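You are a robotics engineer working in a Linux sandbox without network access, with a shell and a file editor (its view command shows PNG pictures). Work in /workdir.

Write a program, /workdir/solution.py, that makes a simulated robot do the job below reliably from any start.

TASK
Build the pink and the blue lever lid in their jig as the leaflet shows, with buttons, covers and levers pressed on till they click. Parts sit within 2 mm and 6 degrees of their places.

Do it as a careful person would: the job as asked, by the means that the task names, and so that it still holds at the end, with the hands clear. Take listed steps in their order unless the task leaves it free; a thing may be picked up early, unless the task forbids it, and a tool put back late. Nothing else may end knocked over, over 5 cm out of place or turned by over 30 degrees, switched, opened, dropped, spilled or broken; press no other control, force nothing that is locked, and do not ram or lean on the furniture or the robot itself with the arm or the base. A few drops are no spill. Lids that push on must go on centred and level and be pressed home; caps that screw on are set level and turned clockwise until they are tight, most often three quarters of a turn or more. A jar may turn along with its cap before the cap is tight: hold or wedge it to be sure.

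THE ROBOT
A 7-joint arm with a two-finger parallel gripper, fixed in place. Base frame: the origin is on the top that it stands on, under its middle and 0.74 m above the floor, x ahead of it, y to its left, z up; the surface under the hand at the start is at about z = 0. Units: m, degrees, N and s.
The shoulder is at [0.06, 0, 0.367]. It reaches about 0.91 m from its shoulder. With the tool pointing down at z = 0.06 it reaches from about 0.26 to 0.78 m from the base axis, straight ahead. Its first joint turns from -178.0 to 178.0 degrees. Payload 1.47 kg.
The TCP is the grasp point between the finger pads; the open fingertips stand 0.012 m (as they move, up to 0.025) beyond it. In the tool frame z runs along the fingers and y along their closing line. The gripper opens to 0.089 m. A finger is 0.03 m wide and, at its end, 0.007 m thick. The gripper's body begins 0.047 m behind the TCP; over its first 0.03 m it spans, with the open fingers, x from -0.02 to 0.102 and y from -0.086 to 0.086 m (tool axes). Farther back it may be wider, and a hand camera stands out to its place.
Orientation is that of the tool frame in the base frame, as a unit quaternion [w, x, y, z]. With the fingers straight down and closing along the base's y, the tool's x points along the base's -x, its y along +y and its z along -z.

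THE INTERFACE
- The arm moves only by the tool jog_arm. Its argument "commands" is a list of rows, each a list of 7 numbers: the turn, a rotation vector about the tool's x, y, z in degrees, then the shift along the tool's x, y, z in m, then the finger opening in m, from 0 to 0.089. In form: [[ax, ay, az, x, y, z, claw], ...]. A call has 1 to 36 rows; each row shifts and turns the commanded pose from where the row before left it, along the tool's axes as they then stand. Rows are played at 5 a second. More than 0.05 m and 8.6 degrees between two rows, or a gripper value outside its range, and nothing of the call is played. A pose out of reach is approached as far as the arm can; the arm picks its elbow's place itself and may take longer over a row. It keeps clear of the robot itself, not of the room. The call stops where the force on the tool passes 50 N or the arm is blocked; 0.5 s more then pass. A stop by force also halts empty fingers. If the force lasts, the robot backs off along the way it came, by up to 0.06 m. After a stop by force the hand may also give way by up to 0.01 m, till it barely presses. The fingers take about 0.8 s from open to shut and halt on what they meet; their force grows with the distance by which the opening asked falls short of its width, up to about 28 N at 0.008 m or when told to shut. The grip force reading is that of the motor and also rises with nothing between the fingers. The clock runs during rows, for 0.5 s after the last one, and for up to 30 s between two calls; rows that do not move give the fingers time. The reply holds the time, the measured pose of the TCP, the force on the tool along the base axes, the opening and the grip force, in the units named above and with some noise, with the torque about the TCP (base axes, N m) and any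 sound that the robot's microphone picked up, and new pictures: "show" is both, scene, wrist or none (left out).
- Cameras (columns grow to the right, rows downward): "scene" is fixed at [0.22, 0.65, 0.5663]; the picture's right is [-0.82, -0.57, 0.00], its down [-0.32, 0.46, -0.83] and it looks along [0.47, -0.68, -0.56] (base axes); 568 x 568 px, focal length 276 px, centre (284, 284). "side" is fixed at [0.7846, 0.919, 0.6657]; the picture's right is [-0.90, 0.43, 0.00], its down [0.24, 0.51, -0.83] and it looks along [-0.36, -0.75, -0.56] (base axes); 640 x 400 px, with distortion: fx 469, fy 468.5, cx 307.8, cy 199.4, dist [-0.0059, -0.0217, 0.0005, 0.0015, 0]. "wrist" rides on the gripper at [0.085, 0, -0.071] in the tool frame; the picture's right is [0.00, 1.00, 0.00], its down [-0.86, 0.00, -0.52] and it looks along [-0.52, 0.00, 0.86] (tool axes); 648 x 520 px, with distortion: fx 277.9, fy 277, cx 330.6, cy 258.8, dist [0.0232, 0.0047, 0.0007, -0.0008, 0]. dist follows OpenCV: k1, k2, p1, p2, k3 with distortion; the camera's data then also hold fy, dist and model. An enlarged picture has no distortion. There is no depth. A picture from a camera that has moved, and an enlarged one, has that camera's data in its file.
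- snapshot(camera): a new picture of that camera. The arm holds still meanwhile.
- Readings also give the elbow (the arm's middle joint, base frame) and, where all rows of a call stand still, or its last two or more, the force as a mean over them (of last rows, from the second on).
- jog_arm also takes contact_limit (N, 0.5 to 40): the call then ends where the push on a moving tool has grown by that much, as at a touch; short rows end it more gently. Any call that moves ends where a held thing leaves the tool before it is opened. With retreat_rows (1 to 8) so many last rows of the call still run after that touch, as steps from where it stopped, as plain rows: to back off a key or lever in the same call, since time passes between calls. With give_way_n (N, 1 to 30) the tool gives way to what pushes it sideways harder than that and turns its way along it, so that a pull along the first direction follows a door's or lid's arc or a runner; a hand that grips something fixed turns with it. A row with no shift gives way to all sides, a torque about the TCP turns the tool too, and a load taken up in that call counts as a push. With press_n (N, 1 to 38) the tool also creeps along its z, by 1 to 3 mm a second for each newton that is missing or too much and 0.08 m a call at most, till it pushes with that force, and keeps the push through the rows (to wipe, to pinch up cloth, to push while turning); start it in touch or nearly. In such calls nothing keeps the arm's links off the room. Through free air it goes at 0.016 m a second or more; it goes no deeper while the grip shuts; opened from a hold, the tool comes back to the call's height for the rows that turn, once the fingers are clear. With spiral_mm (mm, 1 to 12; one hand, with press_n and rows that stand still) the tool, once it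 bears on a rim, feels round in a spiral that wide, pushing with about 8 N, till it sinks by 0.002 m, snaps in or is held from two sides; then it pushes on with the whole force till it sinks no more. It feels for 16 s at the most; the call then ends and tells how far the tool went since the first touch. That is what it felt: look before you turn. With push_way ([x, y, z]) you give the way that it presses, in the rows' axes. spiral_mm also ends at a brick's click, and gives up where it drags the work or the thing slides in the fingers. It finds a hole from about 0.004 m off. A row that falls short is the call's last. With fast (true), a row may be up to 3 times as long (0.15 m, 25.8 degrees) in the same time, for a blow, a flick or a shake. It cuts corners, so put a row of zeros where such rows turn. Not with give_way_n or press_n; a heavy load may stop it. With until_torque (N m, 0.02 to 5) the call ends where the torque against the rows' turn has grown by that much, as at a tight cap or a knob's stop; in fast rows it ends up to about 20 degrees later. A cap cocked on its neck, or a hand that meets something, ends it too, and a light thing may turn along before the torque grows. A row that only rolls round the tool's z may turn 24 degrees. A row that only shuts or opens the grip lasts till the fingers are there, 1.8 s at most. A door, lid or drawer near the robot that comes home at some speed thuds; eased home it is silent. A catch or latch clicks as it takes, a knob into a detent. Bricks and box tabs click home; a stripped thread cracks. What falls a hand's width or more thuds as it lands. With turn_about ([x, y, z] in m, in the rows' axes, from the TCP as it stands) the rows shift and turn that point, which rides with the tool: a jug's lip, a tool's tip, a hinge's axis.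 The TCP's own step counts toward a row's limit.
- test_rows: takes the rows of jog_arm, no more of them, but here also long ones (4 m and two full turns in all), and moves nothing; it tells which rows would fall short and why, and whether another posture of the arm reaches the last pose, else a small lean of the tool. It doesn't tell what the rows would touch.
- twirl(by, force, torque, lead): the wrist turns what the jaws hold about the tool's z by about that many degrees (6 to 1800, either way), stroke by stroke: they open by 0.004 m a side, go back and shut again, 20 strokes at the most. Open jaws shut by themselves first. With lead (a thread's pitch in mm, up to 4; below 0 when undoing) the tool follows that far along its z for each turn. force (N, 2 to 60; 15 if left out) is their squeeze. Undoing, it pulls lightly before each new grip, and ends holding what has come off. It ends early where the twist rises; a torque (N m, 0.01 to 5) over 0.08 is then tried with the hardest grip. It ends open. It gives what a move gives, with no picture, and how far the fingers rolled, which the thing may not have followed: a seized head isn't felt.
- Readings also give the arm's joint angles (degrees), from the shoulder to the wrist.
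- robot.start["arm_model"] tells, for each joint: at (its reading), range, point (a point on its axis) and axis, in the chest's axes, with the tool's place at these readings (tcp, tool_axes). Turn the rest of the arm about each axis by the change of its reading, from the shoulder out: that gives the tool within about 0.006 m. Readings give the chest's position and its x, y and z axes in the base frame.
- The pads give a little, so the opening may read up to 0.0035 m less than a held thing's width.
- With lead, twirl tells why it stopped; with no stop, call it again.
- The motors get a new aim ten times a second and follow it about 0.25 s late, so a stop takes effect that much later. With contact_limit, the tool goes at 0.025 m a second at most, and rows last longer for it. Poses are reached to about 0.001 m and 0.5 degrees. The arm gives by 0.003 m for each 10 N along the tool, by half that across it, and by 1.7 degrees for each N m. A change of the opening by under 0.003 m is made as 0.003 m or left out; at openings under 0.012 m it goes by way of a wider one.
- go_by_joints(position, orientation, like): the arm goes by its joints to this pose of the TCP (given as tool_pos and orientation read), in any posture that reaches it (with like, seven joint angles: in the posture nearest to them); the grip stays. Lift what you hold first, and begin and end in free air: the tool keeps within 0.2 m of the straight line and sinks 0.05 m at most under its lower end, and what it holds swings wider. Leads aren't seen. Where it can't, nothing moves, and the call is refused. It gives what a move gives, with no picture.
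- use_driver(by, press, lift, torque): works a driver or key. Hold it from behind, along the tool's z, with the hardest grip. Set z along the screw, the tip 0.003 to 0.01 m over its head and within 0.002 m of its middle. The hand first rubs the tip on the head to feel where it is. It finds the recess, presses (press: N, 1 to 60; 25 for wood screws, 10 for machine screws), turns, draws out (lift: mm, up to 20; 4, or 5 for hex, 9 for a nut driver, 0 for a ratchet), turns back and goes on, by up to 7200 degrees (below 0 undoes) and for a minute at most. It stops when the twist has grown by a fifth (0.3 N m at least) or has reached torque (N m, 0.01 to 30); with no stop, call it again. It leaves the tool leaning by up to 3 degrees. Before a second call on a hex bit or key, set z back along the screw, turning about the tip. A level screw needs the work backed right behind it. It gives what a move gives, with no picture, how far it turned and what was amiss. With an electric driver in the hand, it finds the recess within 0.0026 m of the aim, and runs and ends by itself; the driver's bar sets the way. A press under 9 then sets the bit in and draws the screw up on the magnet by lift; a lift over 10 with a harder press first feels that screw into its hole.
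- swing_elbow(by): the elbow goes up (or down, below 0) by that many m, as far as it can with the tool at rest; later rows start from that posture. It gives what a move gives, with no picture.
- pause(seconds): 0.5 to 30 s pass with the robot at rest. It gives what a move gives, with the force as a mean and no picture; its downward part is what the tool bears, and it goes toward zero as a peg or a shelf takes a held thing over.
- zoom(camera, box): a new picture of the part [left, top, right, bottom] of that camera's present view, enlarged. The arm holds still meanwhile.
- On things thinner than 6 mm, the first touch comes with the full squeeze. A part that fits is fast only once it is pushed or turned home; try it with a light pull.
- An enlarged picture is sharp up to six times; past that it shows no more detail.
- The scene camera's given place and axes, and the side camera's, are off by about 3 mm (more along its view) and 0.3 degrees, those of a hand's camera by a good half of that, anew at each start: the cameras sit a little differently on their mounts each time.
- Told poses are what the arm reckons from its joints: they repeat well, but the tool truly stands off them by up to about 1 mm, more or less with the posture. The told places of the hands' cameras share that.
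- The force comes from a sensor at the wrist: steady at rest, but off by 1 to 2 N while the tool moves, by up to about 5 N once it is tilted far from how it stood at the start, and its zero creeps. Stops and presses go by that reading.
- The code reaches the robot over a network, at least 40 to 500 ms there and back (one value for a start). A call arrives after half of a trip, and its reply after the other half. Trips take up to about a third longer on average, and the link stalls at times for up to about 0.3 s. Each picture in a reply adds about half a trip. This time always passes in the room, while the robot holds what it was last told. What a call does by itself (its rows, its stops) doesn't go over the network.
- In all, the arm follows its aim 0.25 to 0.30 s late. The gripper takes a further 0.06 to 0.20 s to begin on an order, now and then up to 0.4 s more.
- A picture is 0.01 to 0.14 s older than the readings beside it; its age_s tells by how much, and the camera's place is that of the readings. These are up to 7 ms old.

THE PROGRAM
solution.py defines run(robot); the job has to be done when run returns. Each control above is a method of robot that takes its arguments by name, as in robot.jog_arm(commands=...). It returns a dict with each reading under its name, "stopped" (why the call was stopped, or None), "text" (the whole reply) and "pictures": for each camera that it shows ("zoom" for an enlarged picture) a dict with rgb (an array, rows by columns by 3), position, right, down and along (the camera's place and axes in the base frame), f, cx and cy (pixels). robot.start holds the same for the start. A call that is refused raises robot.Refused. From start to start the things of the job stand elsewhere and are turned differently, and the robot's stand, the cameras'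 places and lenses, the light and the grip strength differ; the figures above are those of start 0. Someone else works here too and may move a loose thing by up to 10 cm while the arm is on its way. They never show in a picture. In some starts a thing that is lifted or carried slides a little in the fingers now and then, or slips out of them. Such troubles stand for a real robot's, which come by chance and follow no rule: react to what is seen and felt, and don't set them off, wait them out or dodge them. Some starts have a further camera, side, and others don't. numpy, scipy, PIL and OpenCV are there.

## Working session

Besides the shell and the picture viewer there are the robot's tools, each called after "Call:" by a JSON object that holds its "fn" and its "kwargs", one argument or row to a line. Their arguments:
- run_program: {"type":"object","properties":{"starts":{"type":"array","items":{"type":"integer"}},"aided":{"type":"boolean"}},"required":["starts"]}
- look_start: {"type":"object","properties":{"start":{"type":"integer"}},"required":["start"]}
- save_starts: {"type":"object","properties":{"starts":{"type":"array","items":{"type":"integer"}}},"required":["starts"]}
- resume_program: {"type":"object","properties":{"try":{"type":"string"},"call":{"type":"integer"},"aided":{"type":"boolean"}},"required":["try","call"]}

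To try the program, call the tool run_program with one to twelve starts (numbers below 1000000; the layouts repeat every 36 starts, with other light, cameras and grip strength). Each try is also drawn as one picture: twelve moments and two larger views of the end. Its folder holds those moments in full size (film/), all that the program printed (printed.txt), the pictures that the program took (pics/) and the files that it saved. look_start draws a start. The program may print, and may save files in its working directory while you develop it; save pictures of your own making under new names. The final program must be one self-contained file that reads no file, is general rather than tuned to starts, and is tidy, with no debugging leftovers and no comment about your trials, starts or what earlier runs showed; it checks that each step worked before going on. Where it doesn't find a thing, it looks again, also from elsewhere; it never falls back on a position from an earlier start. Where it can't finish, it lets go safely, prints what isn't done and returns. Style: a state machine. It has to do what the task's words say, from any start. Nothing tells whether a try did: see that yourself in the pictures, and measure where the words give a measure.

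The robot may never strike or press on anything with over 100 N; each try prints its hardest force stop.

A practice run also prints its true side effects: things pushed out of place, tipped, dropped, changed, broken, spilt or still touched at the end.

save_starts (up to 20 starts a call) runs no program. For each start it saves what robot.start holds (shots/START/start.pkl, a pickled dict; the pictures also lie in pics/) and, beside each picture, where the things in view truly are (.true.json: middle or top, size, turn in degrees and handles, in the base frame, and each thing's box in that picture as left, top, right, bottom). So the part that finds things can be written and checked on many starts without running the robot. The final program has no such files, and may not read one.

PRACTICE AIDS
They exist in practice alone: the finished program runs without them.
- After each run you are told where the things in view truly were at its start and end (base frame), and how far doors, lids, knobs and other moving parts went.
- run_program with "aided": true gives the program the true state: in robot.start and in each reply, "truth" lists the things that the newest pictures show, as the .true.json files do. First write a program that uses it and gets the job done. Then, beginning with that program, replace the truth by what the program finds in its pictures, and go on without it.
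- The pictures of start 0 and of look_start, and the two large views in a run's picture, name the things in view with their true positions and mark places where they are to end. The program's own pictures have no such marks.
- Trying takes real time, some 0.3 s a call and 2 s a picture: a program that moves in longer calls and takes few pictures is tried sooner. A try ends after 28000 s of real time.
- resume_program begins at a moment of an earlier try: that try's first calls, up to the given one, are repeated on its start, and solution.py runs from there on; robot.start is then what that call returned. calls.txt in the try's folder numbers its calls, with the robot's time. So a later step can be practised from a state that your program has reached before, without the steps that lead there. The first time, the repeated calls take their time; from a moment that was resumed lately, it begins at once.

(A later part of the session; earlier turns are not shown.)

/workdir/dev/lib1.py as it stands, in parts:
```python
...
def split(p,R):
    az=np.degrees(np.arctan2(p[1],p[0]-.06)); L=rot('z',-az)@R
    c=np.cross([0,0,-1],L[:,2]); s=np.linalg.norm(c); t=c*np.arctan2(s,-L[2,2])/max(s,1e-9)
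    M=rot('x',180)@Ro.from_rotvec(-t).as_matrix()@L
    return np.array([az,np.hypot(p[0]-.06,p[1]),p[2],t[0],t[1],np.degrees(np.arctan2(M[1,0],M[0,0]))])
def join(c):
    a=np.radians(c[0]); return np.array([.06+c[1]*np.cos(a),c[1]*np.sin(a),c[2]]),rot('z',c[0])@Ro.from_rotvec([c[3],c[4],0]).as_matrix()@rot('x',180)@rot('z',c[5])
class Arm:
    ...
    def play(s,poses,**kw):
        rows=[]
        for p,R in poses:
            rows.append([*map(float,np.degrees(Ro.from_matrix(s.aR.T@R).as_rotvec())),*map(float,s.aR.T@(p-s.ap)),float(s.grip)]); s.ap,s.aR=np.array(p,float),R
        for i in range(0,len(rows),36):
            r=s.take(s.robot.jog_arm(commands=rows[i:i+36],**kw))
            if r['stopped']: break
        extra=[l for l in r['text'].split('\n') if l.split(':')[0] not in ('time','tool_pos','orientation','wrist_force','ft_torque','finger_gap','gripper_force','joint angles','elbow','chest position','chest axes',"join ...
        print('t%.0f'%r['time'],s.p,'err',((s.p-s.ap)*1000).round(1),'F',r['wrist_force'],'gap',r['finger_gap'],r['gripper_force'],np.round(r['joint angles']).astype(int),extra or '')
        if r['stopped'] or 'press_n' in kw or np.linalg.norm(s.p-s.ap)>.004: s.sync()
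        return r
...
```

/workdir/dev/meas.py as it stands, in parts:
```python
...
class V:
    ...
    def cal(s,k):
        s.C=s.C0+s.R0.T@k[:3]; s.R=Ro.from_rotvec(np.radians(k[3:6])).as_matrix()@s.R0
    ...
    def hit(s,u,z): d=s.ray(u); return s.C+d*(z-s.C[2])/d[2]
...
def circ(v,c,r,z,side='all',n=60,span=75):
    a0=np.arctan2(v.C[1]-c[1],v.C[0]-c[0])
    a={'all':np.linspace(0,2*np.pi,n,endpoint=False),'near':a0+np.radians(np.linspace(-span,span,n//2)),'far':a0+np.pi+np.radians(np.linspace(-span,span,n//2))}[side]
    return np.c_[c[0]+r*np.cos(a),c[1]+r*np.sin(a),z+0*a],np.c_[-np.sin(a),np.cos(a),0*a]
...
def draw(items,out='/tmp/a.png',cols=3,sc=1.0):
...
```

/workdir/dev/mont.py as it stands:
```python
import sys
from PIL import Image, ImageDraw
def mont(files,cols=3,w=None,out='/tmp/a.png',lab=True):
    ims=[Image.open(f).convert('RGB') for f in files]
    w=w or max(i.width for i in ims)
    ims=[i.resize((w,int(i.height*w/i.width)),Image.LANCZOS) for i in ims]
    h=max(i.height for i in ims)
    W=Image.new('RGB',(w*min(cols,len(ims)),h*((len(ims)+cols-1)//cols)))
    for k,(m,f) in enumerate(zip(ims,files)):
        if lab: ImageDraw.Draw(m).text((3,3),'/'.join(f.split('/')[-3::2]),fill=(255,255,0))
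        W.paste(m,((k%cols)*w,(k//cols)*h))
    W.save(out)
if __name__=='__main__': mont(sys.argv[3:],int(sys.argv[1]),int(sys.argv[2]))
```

View /tmp/a.png

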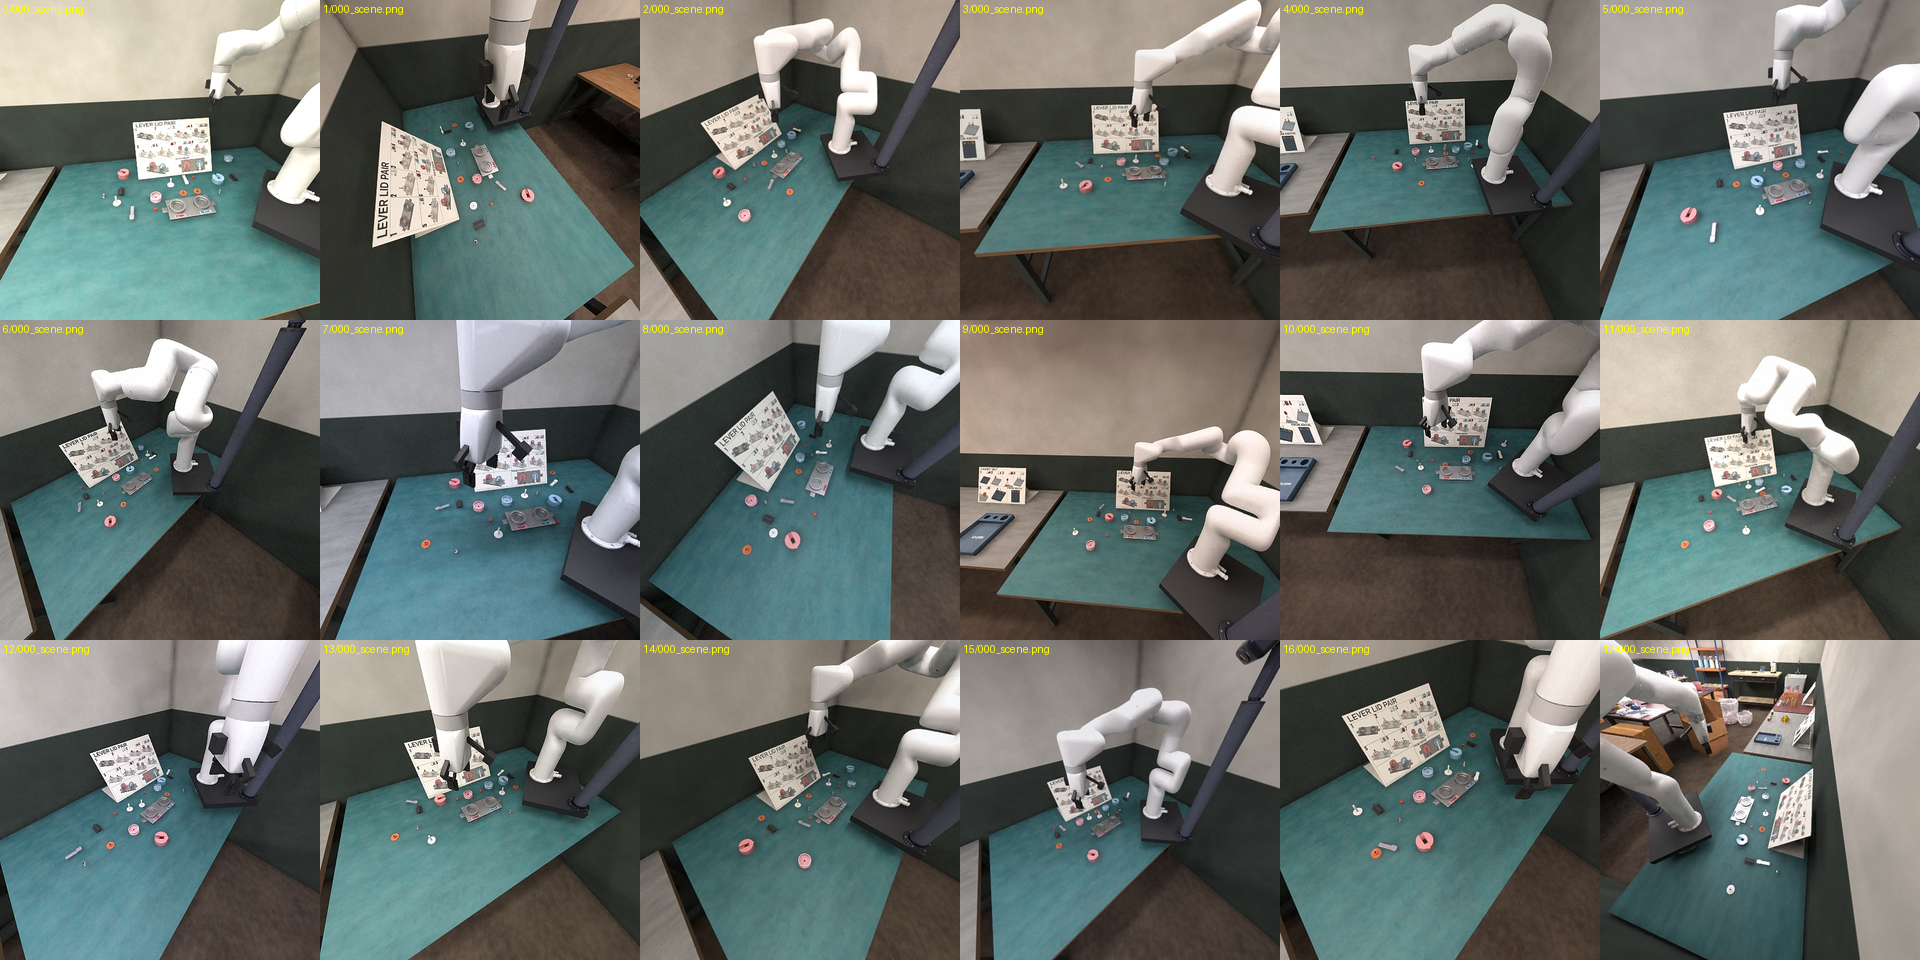

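View /tmp/b.png

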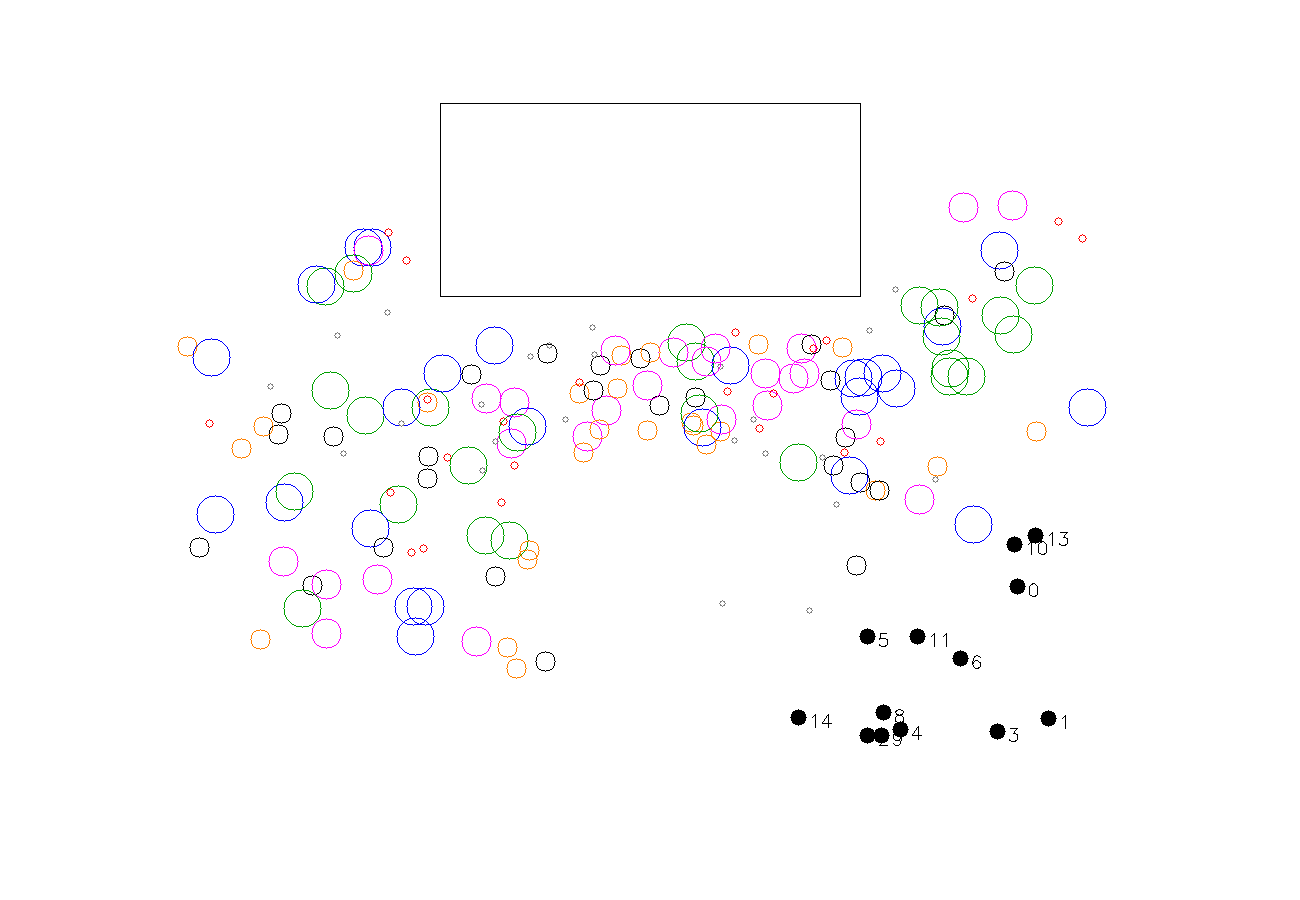

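```bash
mkdir -p /workdir/dev/src && cd /workdir/dev && cat > src/a_geometry.py <<'E'
"""Builds the pink and the blue lever lid in their jig.

Lengths are in millimetres and angles in degrees; poses are 4 x 4 matrices.
The program finds leaflet, jig and parts by fitting their shapes to pictures,
and works through the leaflet's steps with the state machine in class Job.
"""
from collections import Counter, namedtuple
from dataclasses import dataclass, field
from functools import cached_property
from itertools import product

import cv2
import numpy as np
from scipy.spatial.transform import Rotation

# ---------------------------------------------------------------- geometry

X, Y, Z = np.eye(3)
SAME = np.eye(4)
inverse = np.linalg.inv
norm = np.linalg.norm


def frame(at=(0, 0, 0), turn=(0, 0, 0)):
    """The pose at a place, turned by a rotation vector."""
    pose = np.eye(4)
    pose[:3, :3] = cv2.Rodrigues(np.radians(np.array(turn, float)))[0]
    pose[:3, 3] = at
    return pose


def turned(axis, angle):
    return frame(turn=axis * angle)


def moved(pose, points):
    """The points, given in the axes of the pose, in the axes that the pose is given in."""
    return np.asarray(points) @ pose[:3, :3].T + pose[:3, 3]


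def place_of(pose):
    return pose[..., :3, 3]


def turn_of(pose):
    return Rotation.from_matrix(pose[..., :3, :3]).as_rotvec(degrees=True)


def heading_of(vector):
    return np.degrees(np.arctan2(vector[..., 1], vector[..., 0]))


def tilt_of(pose):
    return np.degrees(np.arccos(np.clip(pose[2, 2], -1, 1)))


def wrapped(angle):
    return (angle + 180) % 360 - 180


def unit(vectors):
    return vectors / np.maximum(norm(vectors, axis=-1, keepdims=True), 1e-9)


def compass(angles):
    """Level unit vectors with these headings."""
    angles = np.radians(angles)
    return np.stack([np.cos(angles), np.sin(angles), np.zeros_like(angles)], -1)


def spaced(start, end, step):
    """Evenly spaced points between two ends, without the ends."""
    start, end = np.array(start, float), np.array(end, float)
    count = max(1, round(norm(end - start) / step))
    return start + np.outer((np.arange(count) + 0.5) / count, end - start)


def strokes(pairs, step):
    """Rows of (point, tangent) along straight lines."""
    rows = [np.empty((0, 6))]
    for start, end in pairs:
        points = spaced(start, end, step)
        rows.append(np.c_[points, np.tile(unit(np.subtract(end, start)), (len(points), 1))])
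    return np.vstack(rows)


# ------------------------------------------------------------------ shapes

class Round:
    """A cylinder, or with another radius at its top a cone, about an upright axis."""

    def __init__(self, radius, bottom, top, top_radius=None, x=0, cut=False):
        self.radii = (radius, top_radius or radius)
        self.heights = (bottom, top)
        self.axis = X * x
        self.cut = cut
        rim = compass(np.arange(0, 360, 15))
        self.corners = np.vstack([self.axis + rim * r + Z * z for r, z in zip(self.radii, self.heights)])

    def distance(self, points):
        z = points[..., 2]
        wall = np.hypot(points[..., 0] - self.axis[0], points[..., 1]) - np.interp(z, self.heights, self.radii)
        return np.maximum(wall, np.maximum(self.heights[0] - z, z - self.heights[1]))

    def edges(self, step):
        rows = []
        for radius, z in zip(self.radii, self.heights):
            angles = np.linspace(0, 360, max(16, round(2 * np.pi * radius / step)), endpoint=False)
            rows.append(np.c_[self.axis + compass(angles) * radius + Z * z, compass(angles + 90)])
        return np.vstack(rows)

    def limbs(self, eye, step):
        """The two lines along which the wall turns away from the eye."""
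        toward = eye - self.axis
        if self.cut or self.radii[0] != self.radii[1] or norm(toward[:2]) <= self.radii[0]:
            return strokes([], step)
        aside = np.degrees(np.arccos(self.radii[0] / norm(toward[:2])))
        feet = self.axis + compass(heading_of(toward) + np.array([aside, -aside])) * self.radii[0]
        return strokes([(foot + Z * self.heights[0], foot + Z * self.heights[1]) for foot in feet], step)


class Prism:
    """A convex anticlockwise outline between two heights, all of it set in a pose."""

    def __init__(self, outline, bottom, top, pose=SAME, cut=False):
        flat = np.c_[outline, np.zeros(len(outline))]
        self.corners = moved(pose, np.vstack([flat + Z * bottom, flat + Z * top]))
        outward = np.vstack([unit(np.cross(np.roll(flat, -1, 0) - flat, Z)), -Z, Z])
        self.normals = outward @ pose[:3, :3].T
        self.offsets = (self.corners @ self.normals.T).max(0)
        self.cut = cut

    def distance(self, points):
        return (points @ self.normals.T - self.offsets).max(-1)

    def edges(self, step):
        low, high = np.split(self.corners, 2)
        return strokes([*zip(low, np.roll(low, 1, 0)), *zip(high, np.roll(high, 1, 0)), *zip(low, high)], step)

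    def limbs(self, eye, step):
        return strokes([], step)


def box(x, y, z, cut=False):
    x, y = sorted(x), sorted(y)
    return Prism([(x[0], y[0]), (x[1], y[0]), (x[1], y[1]), (x[0], y[1])], *z, cut=cut)


class Shape:
    """Pieces that are added or cut away in their order, and marks: further lines to be seen."""

    def __init__(self, pieces, step=1.5, marks=None):
        self.pieces, self.step = pieces, step
        self.marks = strokes([], step) if marks is None else marks
        self.solids = [piece.corners for piece in pieces if not piece.cut]
        self.corners = np.vstack(self.solids)
        self.middle = (self.corners.min(0) + self.corners.max(0)) / 2
        self.radius = norm(self.corners - self.middle, axis=1).max()

    def distance(self, points):
        """About how far the points are outside the shape; below zero inside."""
        result = np.full(points.shape[:-1], np.inf)
        for piece in self.pieces:
            distance = piece.distance(points)
            result = np.maximum(result, -distance) if piece.cut else np.minimum(result, distance)
        return result

    def filled(self, lines):
        """The share of a small ring round each line's point that lies in the material."""
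        first = unit(np.cross(lines[:, 3:], [0.31, 0.53, 0.79]))
        second = np.cross(lines[:, 3:], first)
        ring = 0.2 * compass(np.arange(0, 360, 12))
        points = lines[:, None, :3] + ring[:, :1] * first[:, None] + ring[:, 1:2] * second[:, None]
        return (self.distance(points) < 0).mean(1)

    @cached_property
    def edges(self):
        lines = np.vstack([piece.edges(self.step) for piece in self.pieces])
        lines = lines[np.unique(lines[:, :3].round(2) + 0.0, axis=0, return_index=True)[1]]
        share = self.filled(lines)
        creased = (abs(share - 0.5) > 0.08) & (abs(share - 0.5) < 0.45)
        return np.vstack([lines[creased], self.marks])

    def lines(self, eye):
        limbs = np.vstack([piece.limbs(eye, self.step) for piece in self.pieces])
        return np.vstack([self.edges, limbs[abs(self.filled(limbs) - 0.5) < 0.1]])

    def hides(self, points, eye):
        """Which of the points the shape hides from the eye (all in the shape's axes)."""
        rays = unit(eye - points)
        nearest = ((self.middle - points) * rays).sum(1)
        travelled = np.maximum(nearest - self.radius, 0.6)
        hidden = np.zeros(len(points), bool)
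        active = np.flatnonzero(norm(points + rays * nearest[:, None] - self.middle, axis=1) < self.radius)
        while len(active):
            distance = self.distance(points[active] + rays[active] * travelled[active, None])
            hidden[active] = distance < -0.12
            travelled[active] += np.maximum(distance, 0.5)
            active = active[~hidden[active] & (travelled[active] < nearest[active] + self.radius)]
        return hidden


E
cat > src/c_vision.py <<'E'
# ---------------------------------------------------------------- pictures

class View:
    """A picture without distortion, with its camera. The mount corrects the camera's told pose."""

    def __init__(self, picture, mount=SAME, screens=()):
        self.rgb = np.ascontiguousarray(picture["rgb"], np.uint8)
        self.size = np.array(self.rgb.shape[1::-1])
        self.focal = picture["f"]
        self.centre = np.array([picture["cx"], picture["cy"]]) - 0.5
        axes = np.column_stack([picture["right"], picture["down"], picture["along"]])
        self.told = frame(np.array(picture["position"]) * 1000, Rotation.from_matrix(axes).as_rotvec(degrees=True))
        self.pose = self.told @ mount
        self.screens = list(screens)

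    @property
    def eye(self):
        return place_of(self.pose)

    def project(self, points):
        local = (np.asarray(points) - self.eye) @ self.pose[:3, :3]
        return self.centre + self.focal * local[..., :2] / np.maximum(local[..., 2:], 1)

    def on_level(self, pixels, height):
        """Where the rays through the pixels meet a level plane."""
        flat = (np.asarray(pixels) - self.centre) / self.focal
        rays = np.concatenate([flat, np.ones_like(flat[..., :1])], -1) @ self.pose[:3, :3].T
        return self.eye + rays * (height - self.eye[2]) / np.minimum(rays[..., 2:], -0.05)

    def scale(self, points):
        """Pixels to the millimetre at the points."""
        return self.focal / np.maximum((np.asarray(points) - self.eye) @ self.pose[:3, 2], 1)

    def shows(self, points, screens=()):
        """Which points lie in the picture and behind none of the screens, pairs of shape and pose."""
        pixels = self.project(points)
        shown = ((pixels > 3) & (pixels < self.size - 4)).all(-1)
        for shape, pose in [*self.screens, *screens]:
            back = inverse(pose)
            shown[shown] = ~shape.hides(moved(back, points[shown]), moved(back, self.eye))
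        return shown

    @cached_property
    def slopes(self):
        """The colours' slopes along the rows and along the columns, in units of the picture's grain."""
        smooth = cv2.GaussianBlur(self.rgb.astype(np.float32), (0, 0), 1.0)
        across, down = (cv2.Sobel(smooth, -1, *order, scale=1 / 8) for order in ((1, 0), (0, 1)))
        grain = 1.0 + 1.5 * np.median(norm(across[::4, ::4], axis=-1))
        return across / grain, down / grain

    def edges_near(self, pixels, normals, reach):
        """Offsets and weights of the four clearest edges that cross each pixel's normal within reach."""
        steps = np.arange(-np.ceil(reach) - 1, np.ceil(reach) + 1.1, 0.7)
        spots = (pixels[:, None] + normals[:, None] * steps[:, None]).astype(np.float32)
        across, down = (cv2.remap(slope, spots, None, cv2.INTER_LINEAR) for slope in self.slopes)
        nx, ny = normals.astype(np.float32).T[:, :, None, None]
        strength = norm(across * nx + down * ny, axis=-1)
        aligned = np.maximum(strength - 1.2 * norm(down * nx - across * ny, axis=-1), 0)[:, 1:-1]
        before, here, after = strength[:, :-2], strength[:, 1:-1], strength[:, 2:]
        weights = ((here > before) & (here >= after)) * aligned ** 2 / (aligned ** 2 + 1 + 2 * aligned)
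        offsets = steps[1:-1] + 0.35 * (before - after) / np.minimum(before - 2 * here + after, -1e-6)
        best = np.argsort(-weights, axis=1)[:, :4]
        return np.take_along_axis(offsets, best, 1).clip(-999, 999), np.take_along_axis(weights, best, 1)


Fit = namedtuple("Fit", "pose support seen")


def sight_lines(view, shape, pose, screens):
    """The shape's visible edge points and, for each, the normal in the picture."""
    lines = shape.lines(moved(inverse(pose), view.eye))
    points, tangents = moved(pose, lines[:, :3]), lines[:, 3:] @ pose[:3, :3].T
    along = view.project(points + 0.1 * tangents) - view.project(points)
    keep = view.shows(points, [(shape, pose), *screens]) & (norm(along, axis=1) > 0.03 * view.scale(points))
    return points[keep], unit(along[keep]) @ [[0, 1], [-1, 0]]


def fit(shape, pose, views, spread, screens=(), axes=SAME, pivot=None, mount_spread=(0,) * 6):
    """Moves a shape till its edges lie on those in the views.

    The spread says how far off the pose may be: three shifts along the axes, and three turns about
    them through the pivot. With a mount_spread the views' common camera mount is corrected as well.
    The support is the share of the visible edges that were found.
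    """
    spreads = np.array([*spread, *mount_spread], float)
    free = spreads > 0
    pivot = shape.middle if pivot is None else pivot
    basis = axes[:3, :3]
    total = np.zeros(free.sum())
    random = np.random.default_rng(0)
    support = seen = 0
    for scatter, starts in ((1, 60), (0.4, 20), (0.1, 1), (0.03, 1)):
        origin = moved(pose, pivot)
        gathered = []
        for view in views:
            points, normals = sight_lines(view, shape, pose, screens)
            if len(points) < 5:
                continue
            pixels, scale = view.project(points), view.scale(points)
            slant = -((pixels - view.centre) * normals).sum(1) / view.focal
            pull = np.c_[normals, slant] @ view.pose[:3, :3].T
            effect = np.c_[pull @ basis, np.radians(np.cross(points - origin, pull)) @ basis,
                           -pull @ view.pose[:3, :3], -np.radians(np.cross(points - view.eye, pull)) @ view.pose[:3, :3]]
            effect = effect[:, free] * spreads[free]
            blur = max(0.2, 0.8 / np.median(scale))
            reach = 2.2 * scatter * np.percentile(norm(effect, axis=1), 90) + 4 * blur
            offsets, weights = view.edges_near(pixels, normals, reach * np.median(scale))
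            gathered.append((effect, offsets / scale[:, None], weights, np.full(len(points), blur)))
        if not gathered:
            return Fit(pose, 0, 0)
        effect, offsets, weights, blur = (np.concatenate(column) for column in zip(*gathered))
        tries = scatter * random.normal(size=(starts, len(total))) * (np.arange(starts) > 0)[:, None]
        step, support = settle(effect, offsets, weights, blur, tries, total, scatter)
        seen = len(effect) * shape.step
        total += step
        change = np.zeros(12)
        change[free] = step * spreads[free]
        pose = frame(origin + basis @ change[:3], basis @ change[3:6]) @ frame(-origin) @ pose
        for view in views:
            view.pose = view.pose @ frame(change[6:9], change[9:])
    return Fit(pose, support, seen)


def settle(effect, offsets, weights, blur, tries, total, scatter):
    """Lets each try slide onto the nearest edges; gives the best one and its support."""
    count = effect.shape[1]
    worth = min(0.25, 60 / len(effect))
    products = (effect[:, :, None] * effect[:, None]).reshape(len(effect), -1)
    wide = 0.4 * scatter * np.percentile(norm(effect, axis=1), 75)
    for share in (1, 0.7, 0.5, 0.3, 0.15, 0, 0, 0):
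        width = blur + share * wide
        misses = offsets - (tries @ effect.T)[..., None]
        pulls = weights * np.exp(-0.5 * (misses / width[:, None]) ** 2)
        held = pulls.sum(-1)
        trust = worth * np.minimum(held, 1) / width ** 2
        miss = (pulls * misses).sum(-1) / (held + 1e-9)
        stiffness = (trust @ products).reshape(-1, count, count) + np.eye(count)
        tries = tries + np.linalg.solve(stiffness, ((trust * miss) @ effect - total - tries)[..., None])[..., 0]
    found = pulls.max(-1)
    best = np.argmax(worth * found.sum(1) - 0.25 * ((total + tries) ** 2).sum(1))
    return tries[best], found[best].mean()


E
cat > src/b_things.py <<'E'
def label_marks(x):
    corners = [(x - 25, 39, 12.2), (x + 25, 39, 12.2), (x + 25, 53, 12.2), (x - 25, 53, 12.2)]
    return strokes(zip(corners, np.roll(corners, 1, 0)), 3)


def nest_pieces(x):
    return [Round(36, 11, 26, x=x), Round(26.2, 20, 27, x=x, cut=True), Round(26.2, 24.5, 26, 27.7, x=x, cut=True),
            Round(18.2, 12, 21, x=x, cut=True), Round(18.2, 19, 20, 19.2, x=x, cut=True)]


JIG = Shape([box((-99, 99), (-44, 54), (0, 12)), *nest_pieces(55), *nest_pieces(-55)], 3,
            np.vstack([label_marks(55), label_marks(-55)]))
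E
cat > dv.py <<'E'
import json,glob,sys,pickle,time,os
_src=''.join(open(f).read() for f in sorted(glob.glob('/workdir/dev/src/*.py')))
exec(compile(_src,'/tmp/all.py','exec')); open('/tmp/all.py','w').write(_src)
np.set_printoptions(precision=2,suppress=True,linewidth=200)
def picture(f):
    j=json.load(open(f.replace('.png','.json'))); j['rgb']=cv2.imread(f)[...,::-1].copy()
    if 'dist' in j and np.any(j['dist']):
        K=np.array([[j['f'],0,j['cx']-.5],[0,j['fy'],j['cy']-.5],[0,0,1]]); K2=K.copy(); K2[1,1]=j['f']
        j['rgb']=cv2.undistort(j['rgb'],K,np.array(j['dist']),None,K2)
    return j
def load(f,mount=SAME): return View(picture(f),mount)
def overlay(view,items,sc=1.0,text=None,col=(0,255,0)):
    im=cv2.resize(view.rgb[...,::-1],None,fx=sc,fy=sc,interpolation=cv2.INTER_AREA if sc<1 else cv2.INTER_CUBIC).copy()
    for k,(shape,pose) in enumerate(items):
        P,n=sight_lines(view,shape,pose,[it for j,it in enumerate(items) if j!=k])
        for u in view.project(P): cv2.circle(im,tuple(int(a) for a in ((u+.5)*sc-.5)*16),13,col,-1,cv2.LINE_AA,4)
    if text: cv2.putText(im,str(text),(3,14),0,.5,(0,255,255),1,cv2.LINE_AA)
    return im
def sheet(ims,cols=3,out='/tmp/a.png'):
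    h=max(i.shape[0] for i in ims); w=max(i.shape[1] for i in ims); cols=min(cols,len(ims))
    S=np.zeros((h*((len(ims)+cols-1)//cols),w*cols,3),np.uint8)
    for k,i in enumerate(ims): S[k//cols*h:k//cols*h+i.shape[0],k%cols*w:k%cols*w+i.shape[1]]=i
    cv2.imwrite(out,S)
def show(T): return np.r_[place_of(T),turn_of(T)].round(2)
E
cd /workdir; python3 dev/mont.py 8 240 runs/005_start0/pics/*zoom.png runs/006_start0/pics/*zoom.png
```

```text
(no output)
```

View /tmp/a.png

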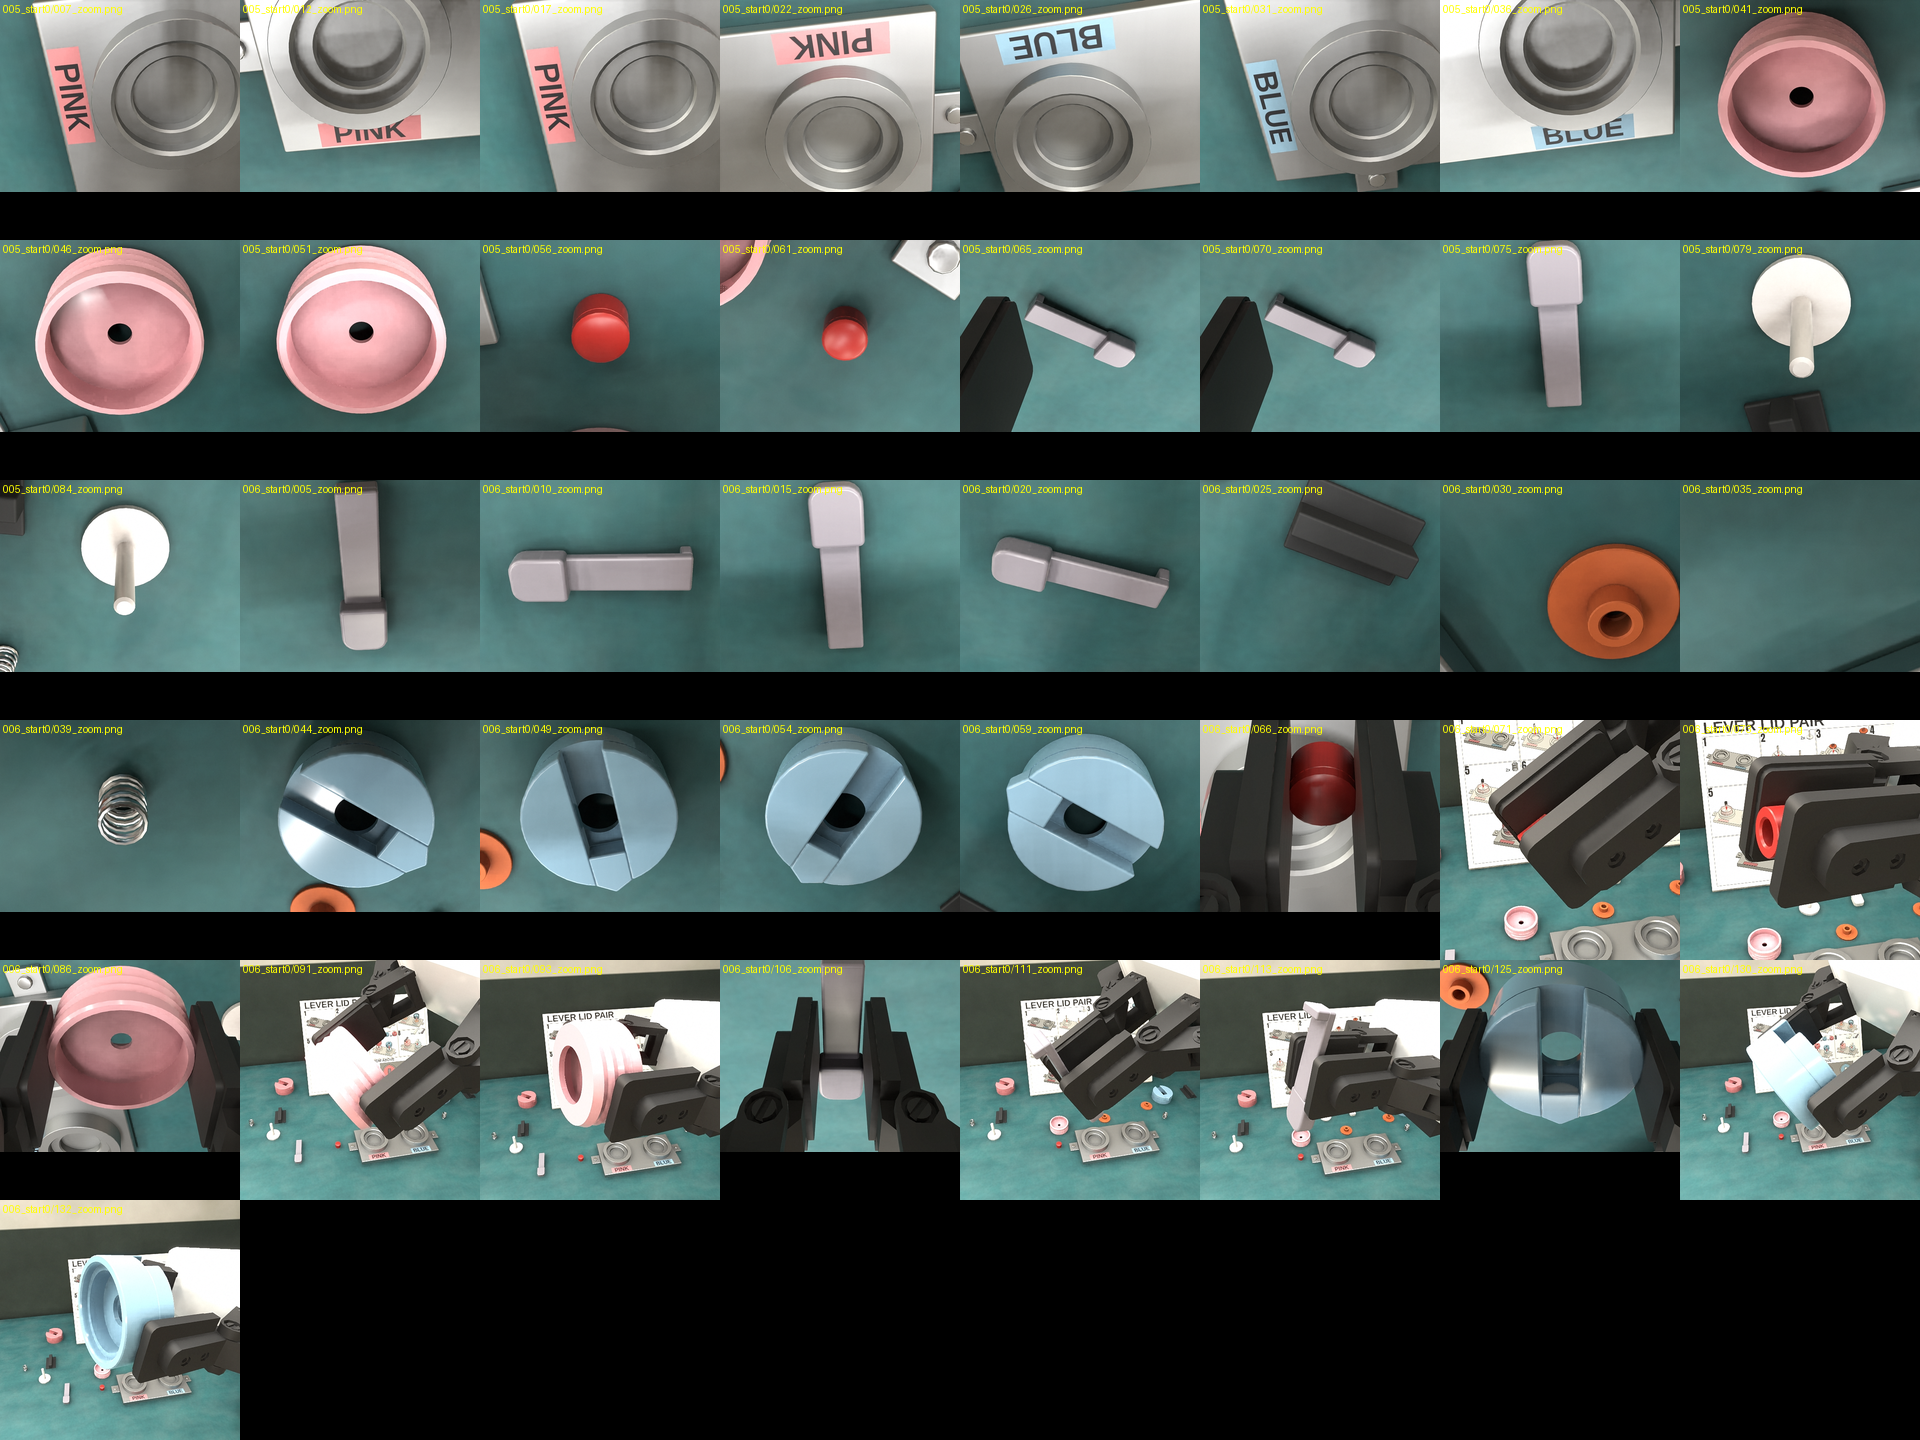

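```bash
cd /workdir && cat > /tmp/t.py <<'E'
import sys; sys.path.insert(0,'/workdir/dev')
from dv import *
fs=sorted(glob.glob('runs/005_start0/pics/*zoom.png'))[:7]
for sel in ([0,1,2,3,4,5,6],[0,1,3],[4,5,6]):
    vs=[load(fs[i]) for i in sel]; t=time.time()
    f=fit(JIG,frame((372.4,208.9,0),(0,0,45)),vs,(2,2,.2,0,0,1),mount_spread=(1.5,1.5,2.5,.25,.25,.25))
    f=fit(JIG,f.pose,vs,(1,1,.2,0,0,.5),mount_spread=(1.5,1.5,2.5,.25,.25,.25))
    print(show(f.pose),f.support,f.seen,show(inverse(vs[0].told)@vs[0].pose),time.time()-t)
    if len(sel)==7: sheet([overlay(v,[(JIG,f.pose)]) for v in vs[1:]])
E
python3 /tmp/t.py
```

```text
[372.45 208.87  -0.04   0.     0.    45.09] 0.5631093909787462 8463 [-0.77  1.87 -4.23 -0.    0.14 -0.03] 1.1989309787750244
[372.29 209.1   -0.04   0.     0.    44.85] 0.560772654182077 3588 [-0.67  1.88 -4.15 -0.01  0.1   0.08] 0.43382811546325684
[372.49 208.69  -0.04   0.     0.    44.92] 0.5931594040467096 3690 [-0.6   2.15 -4.34  0.1   0.07  0.06] 0.43436574935913086
```

View /tmp/a.png

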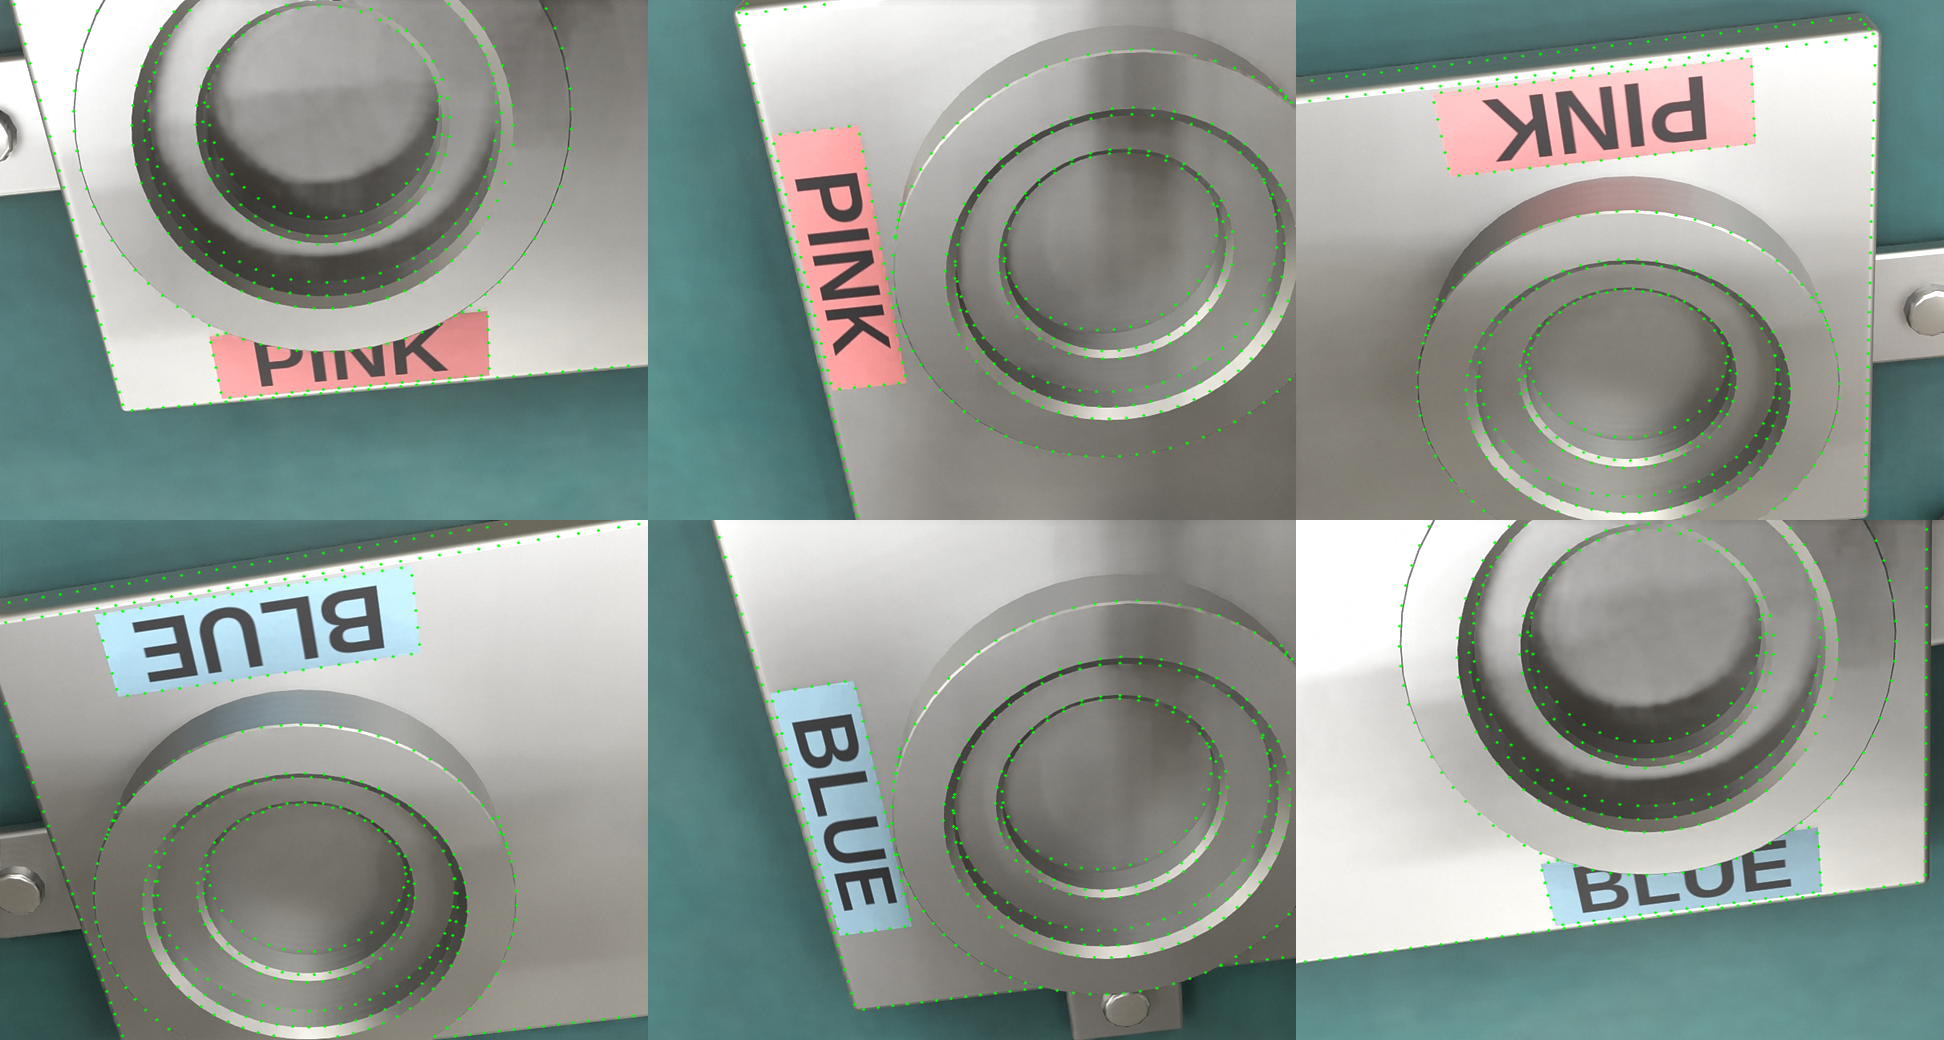

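```bash
cd /workdir && cat > /tmp/t.py <<'E'
import sys; sys.path.insert(0,'/workdir/dev')
from meas import *
K=np.array([-0.77,1.87,-4.23,0,-.14,.03])
def vw(r,ns):
    o=[]
    for n in ns: v=V(f'runs/{r}_start0/pics/{n:03d}_zoom.png'); v.cal(K); o.append(v)
    return o
allit=[]
vs=vw('005',[79,84])
def m(x): return [(v,*c) for v in vs for c in (circ(v,x[:2],x[2],x[3],'far',span=60),circ(v,x[:2],x[2],x[3],'near'),circ(v,x[:2],x[2],x[4],'near',span=50),circ(v,x[:2],x[5],x[6]))]
x=fit(m,[650,378,17.5,3,0,2.45,46],rngs=(6,4,3,2,2)); print('valve r,ztop,zbot,rtip,ztip',x); allit+=m(x)
vs=vw('005',[41,46,51])
def m(x): return [(v,*c) for v in vs for c in (circ(v,x[:2],x[2],x[3]),circ(v,x[:2],x[4],x[3]),circ(v,x[:2],x[5],x[6],'near'),circ(v,x[:2],x[7],x[8],'near',span=40))]
x=fit(m,[519,257,22.6,24,24.8,3.85,12,25,0],rngs=(8,6,4,3,2,2)); print('stopper rin,z,rout,rhole,zfloor,rb,zb',x); allit+=m(x)
vs=vw('005',[56,61])
def m(x): return [(v,*c) for v in vs for c in (circ(v,x[:2],x[2],x[3],'far'),circ(v,x[:2],x[2],x[3],'near',span=50),circ(v,x[:2],x[2],x[4],'near',span=70))]
x=fit(m,[484,306.3,7,10,0],rngs=(6,4,3,2,2)); print('button r,zrim,zb',x); allit+=m(x)
vs=vw('006',[30])
def m(x): return [(v,*c) for v in vs for c in (circ(v,x[:2],x[2],x[3],'far'),circ(v,x[:2],x[2],x[3],'near'),circ(v,x[:2],x[2],0,'near',span=60),circ(v,x[:2],x[4],x[5]),circ(v,x[:2],x[6],x[5]))]
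c=vs[0].hit([555,388],11); x=fit(m,[c[0],c[1],17,3,7,11,3.9],rngs=(10,6,4,3,2,2)); print('seal',x); allit+=m(x)
draw(allit,cols=4,sc=.7)
E
python3 /tmp/t.py
```

```text
med res 0.273 n 288
valve r,ztop,zbot,rtip,ztip [650.48 378.96  17.57   3.69   0.37   3.53  44.99]
med res 0.411 n 521
stopper rin,z,rout,rhole,zfloor,rb,zb [519.87 258.05  22.44  24.21  24.61   3.92  13.6   25.54   4.05]
med res 0.393 n 180
button r,zrim,zb [484.98 306.44   7.02  10.27   0.21]
med res 0.753 n 45
seal [376.31  77.1   16.97   1.08   6.7    9.2    3.96]
```

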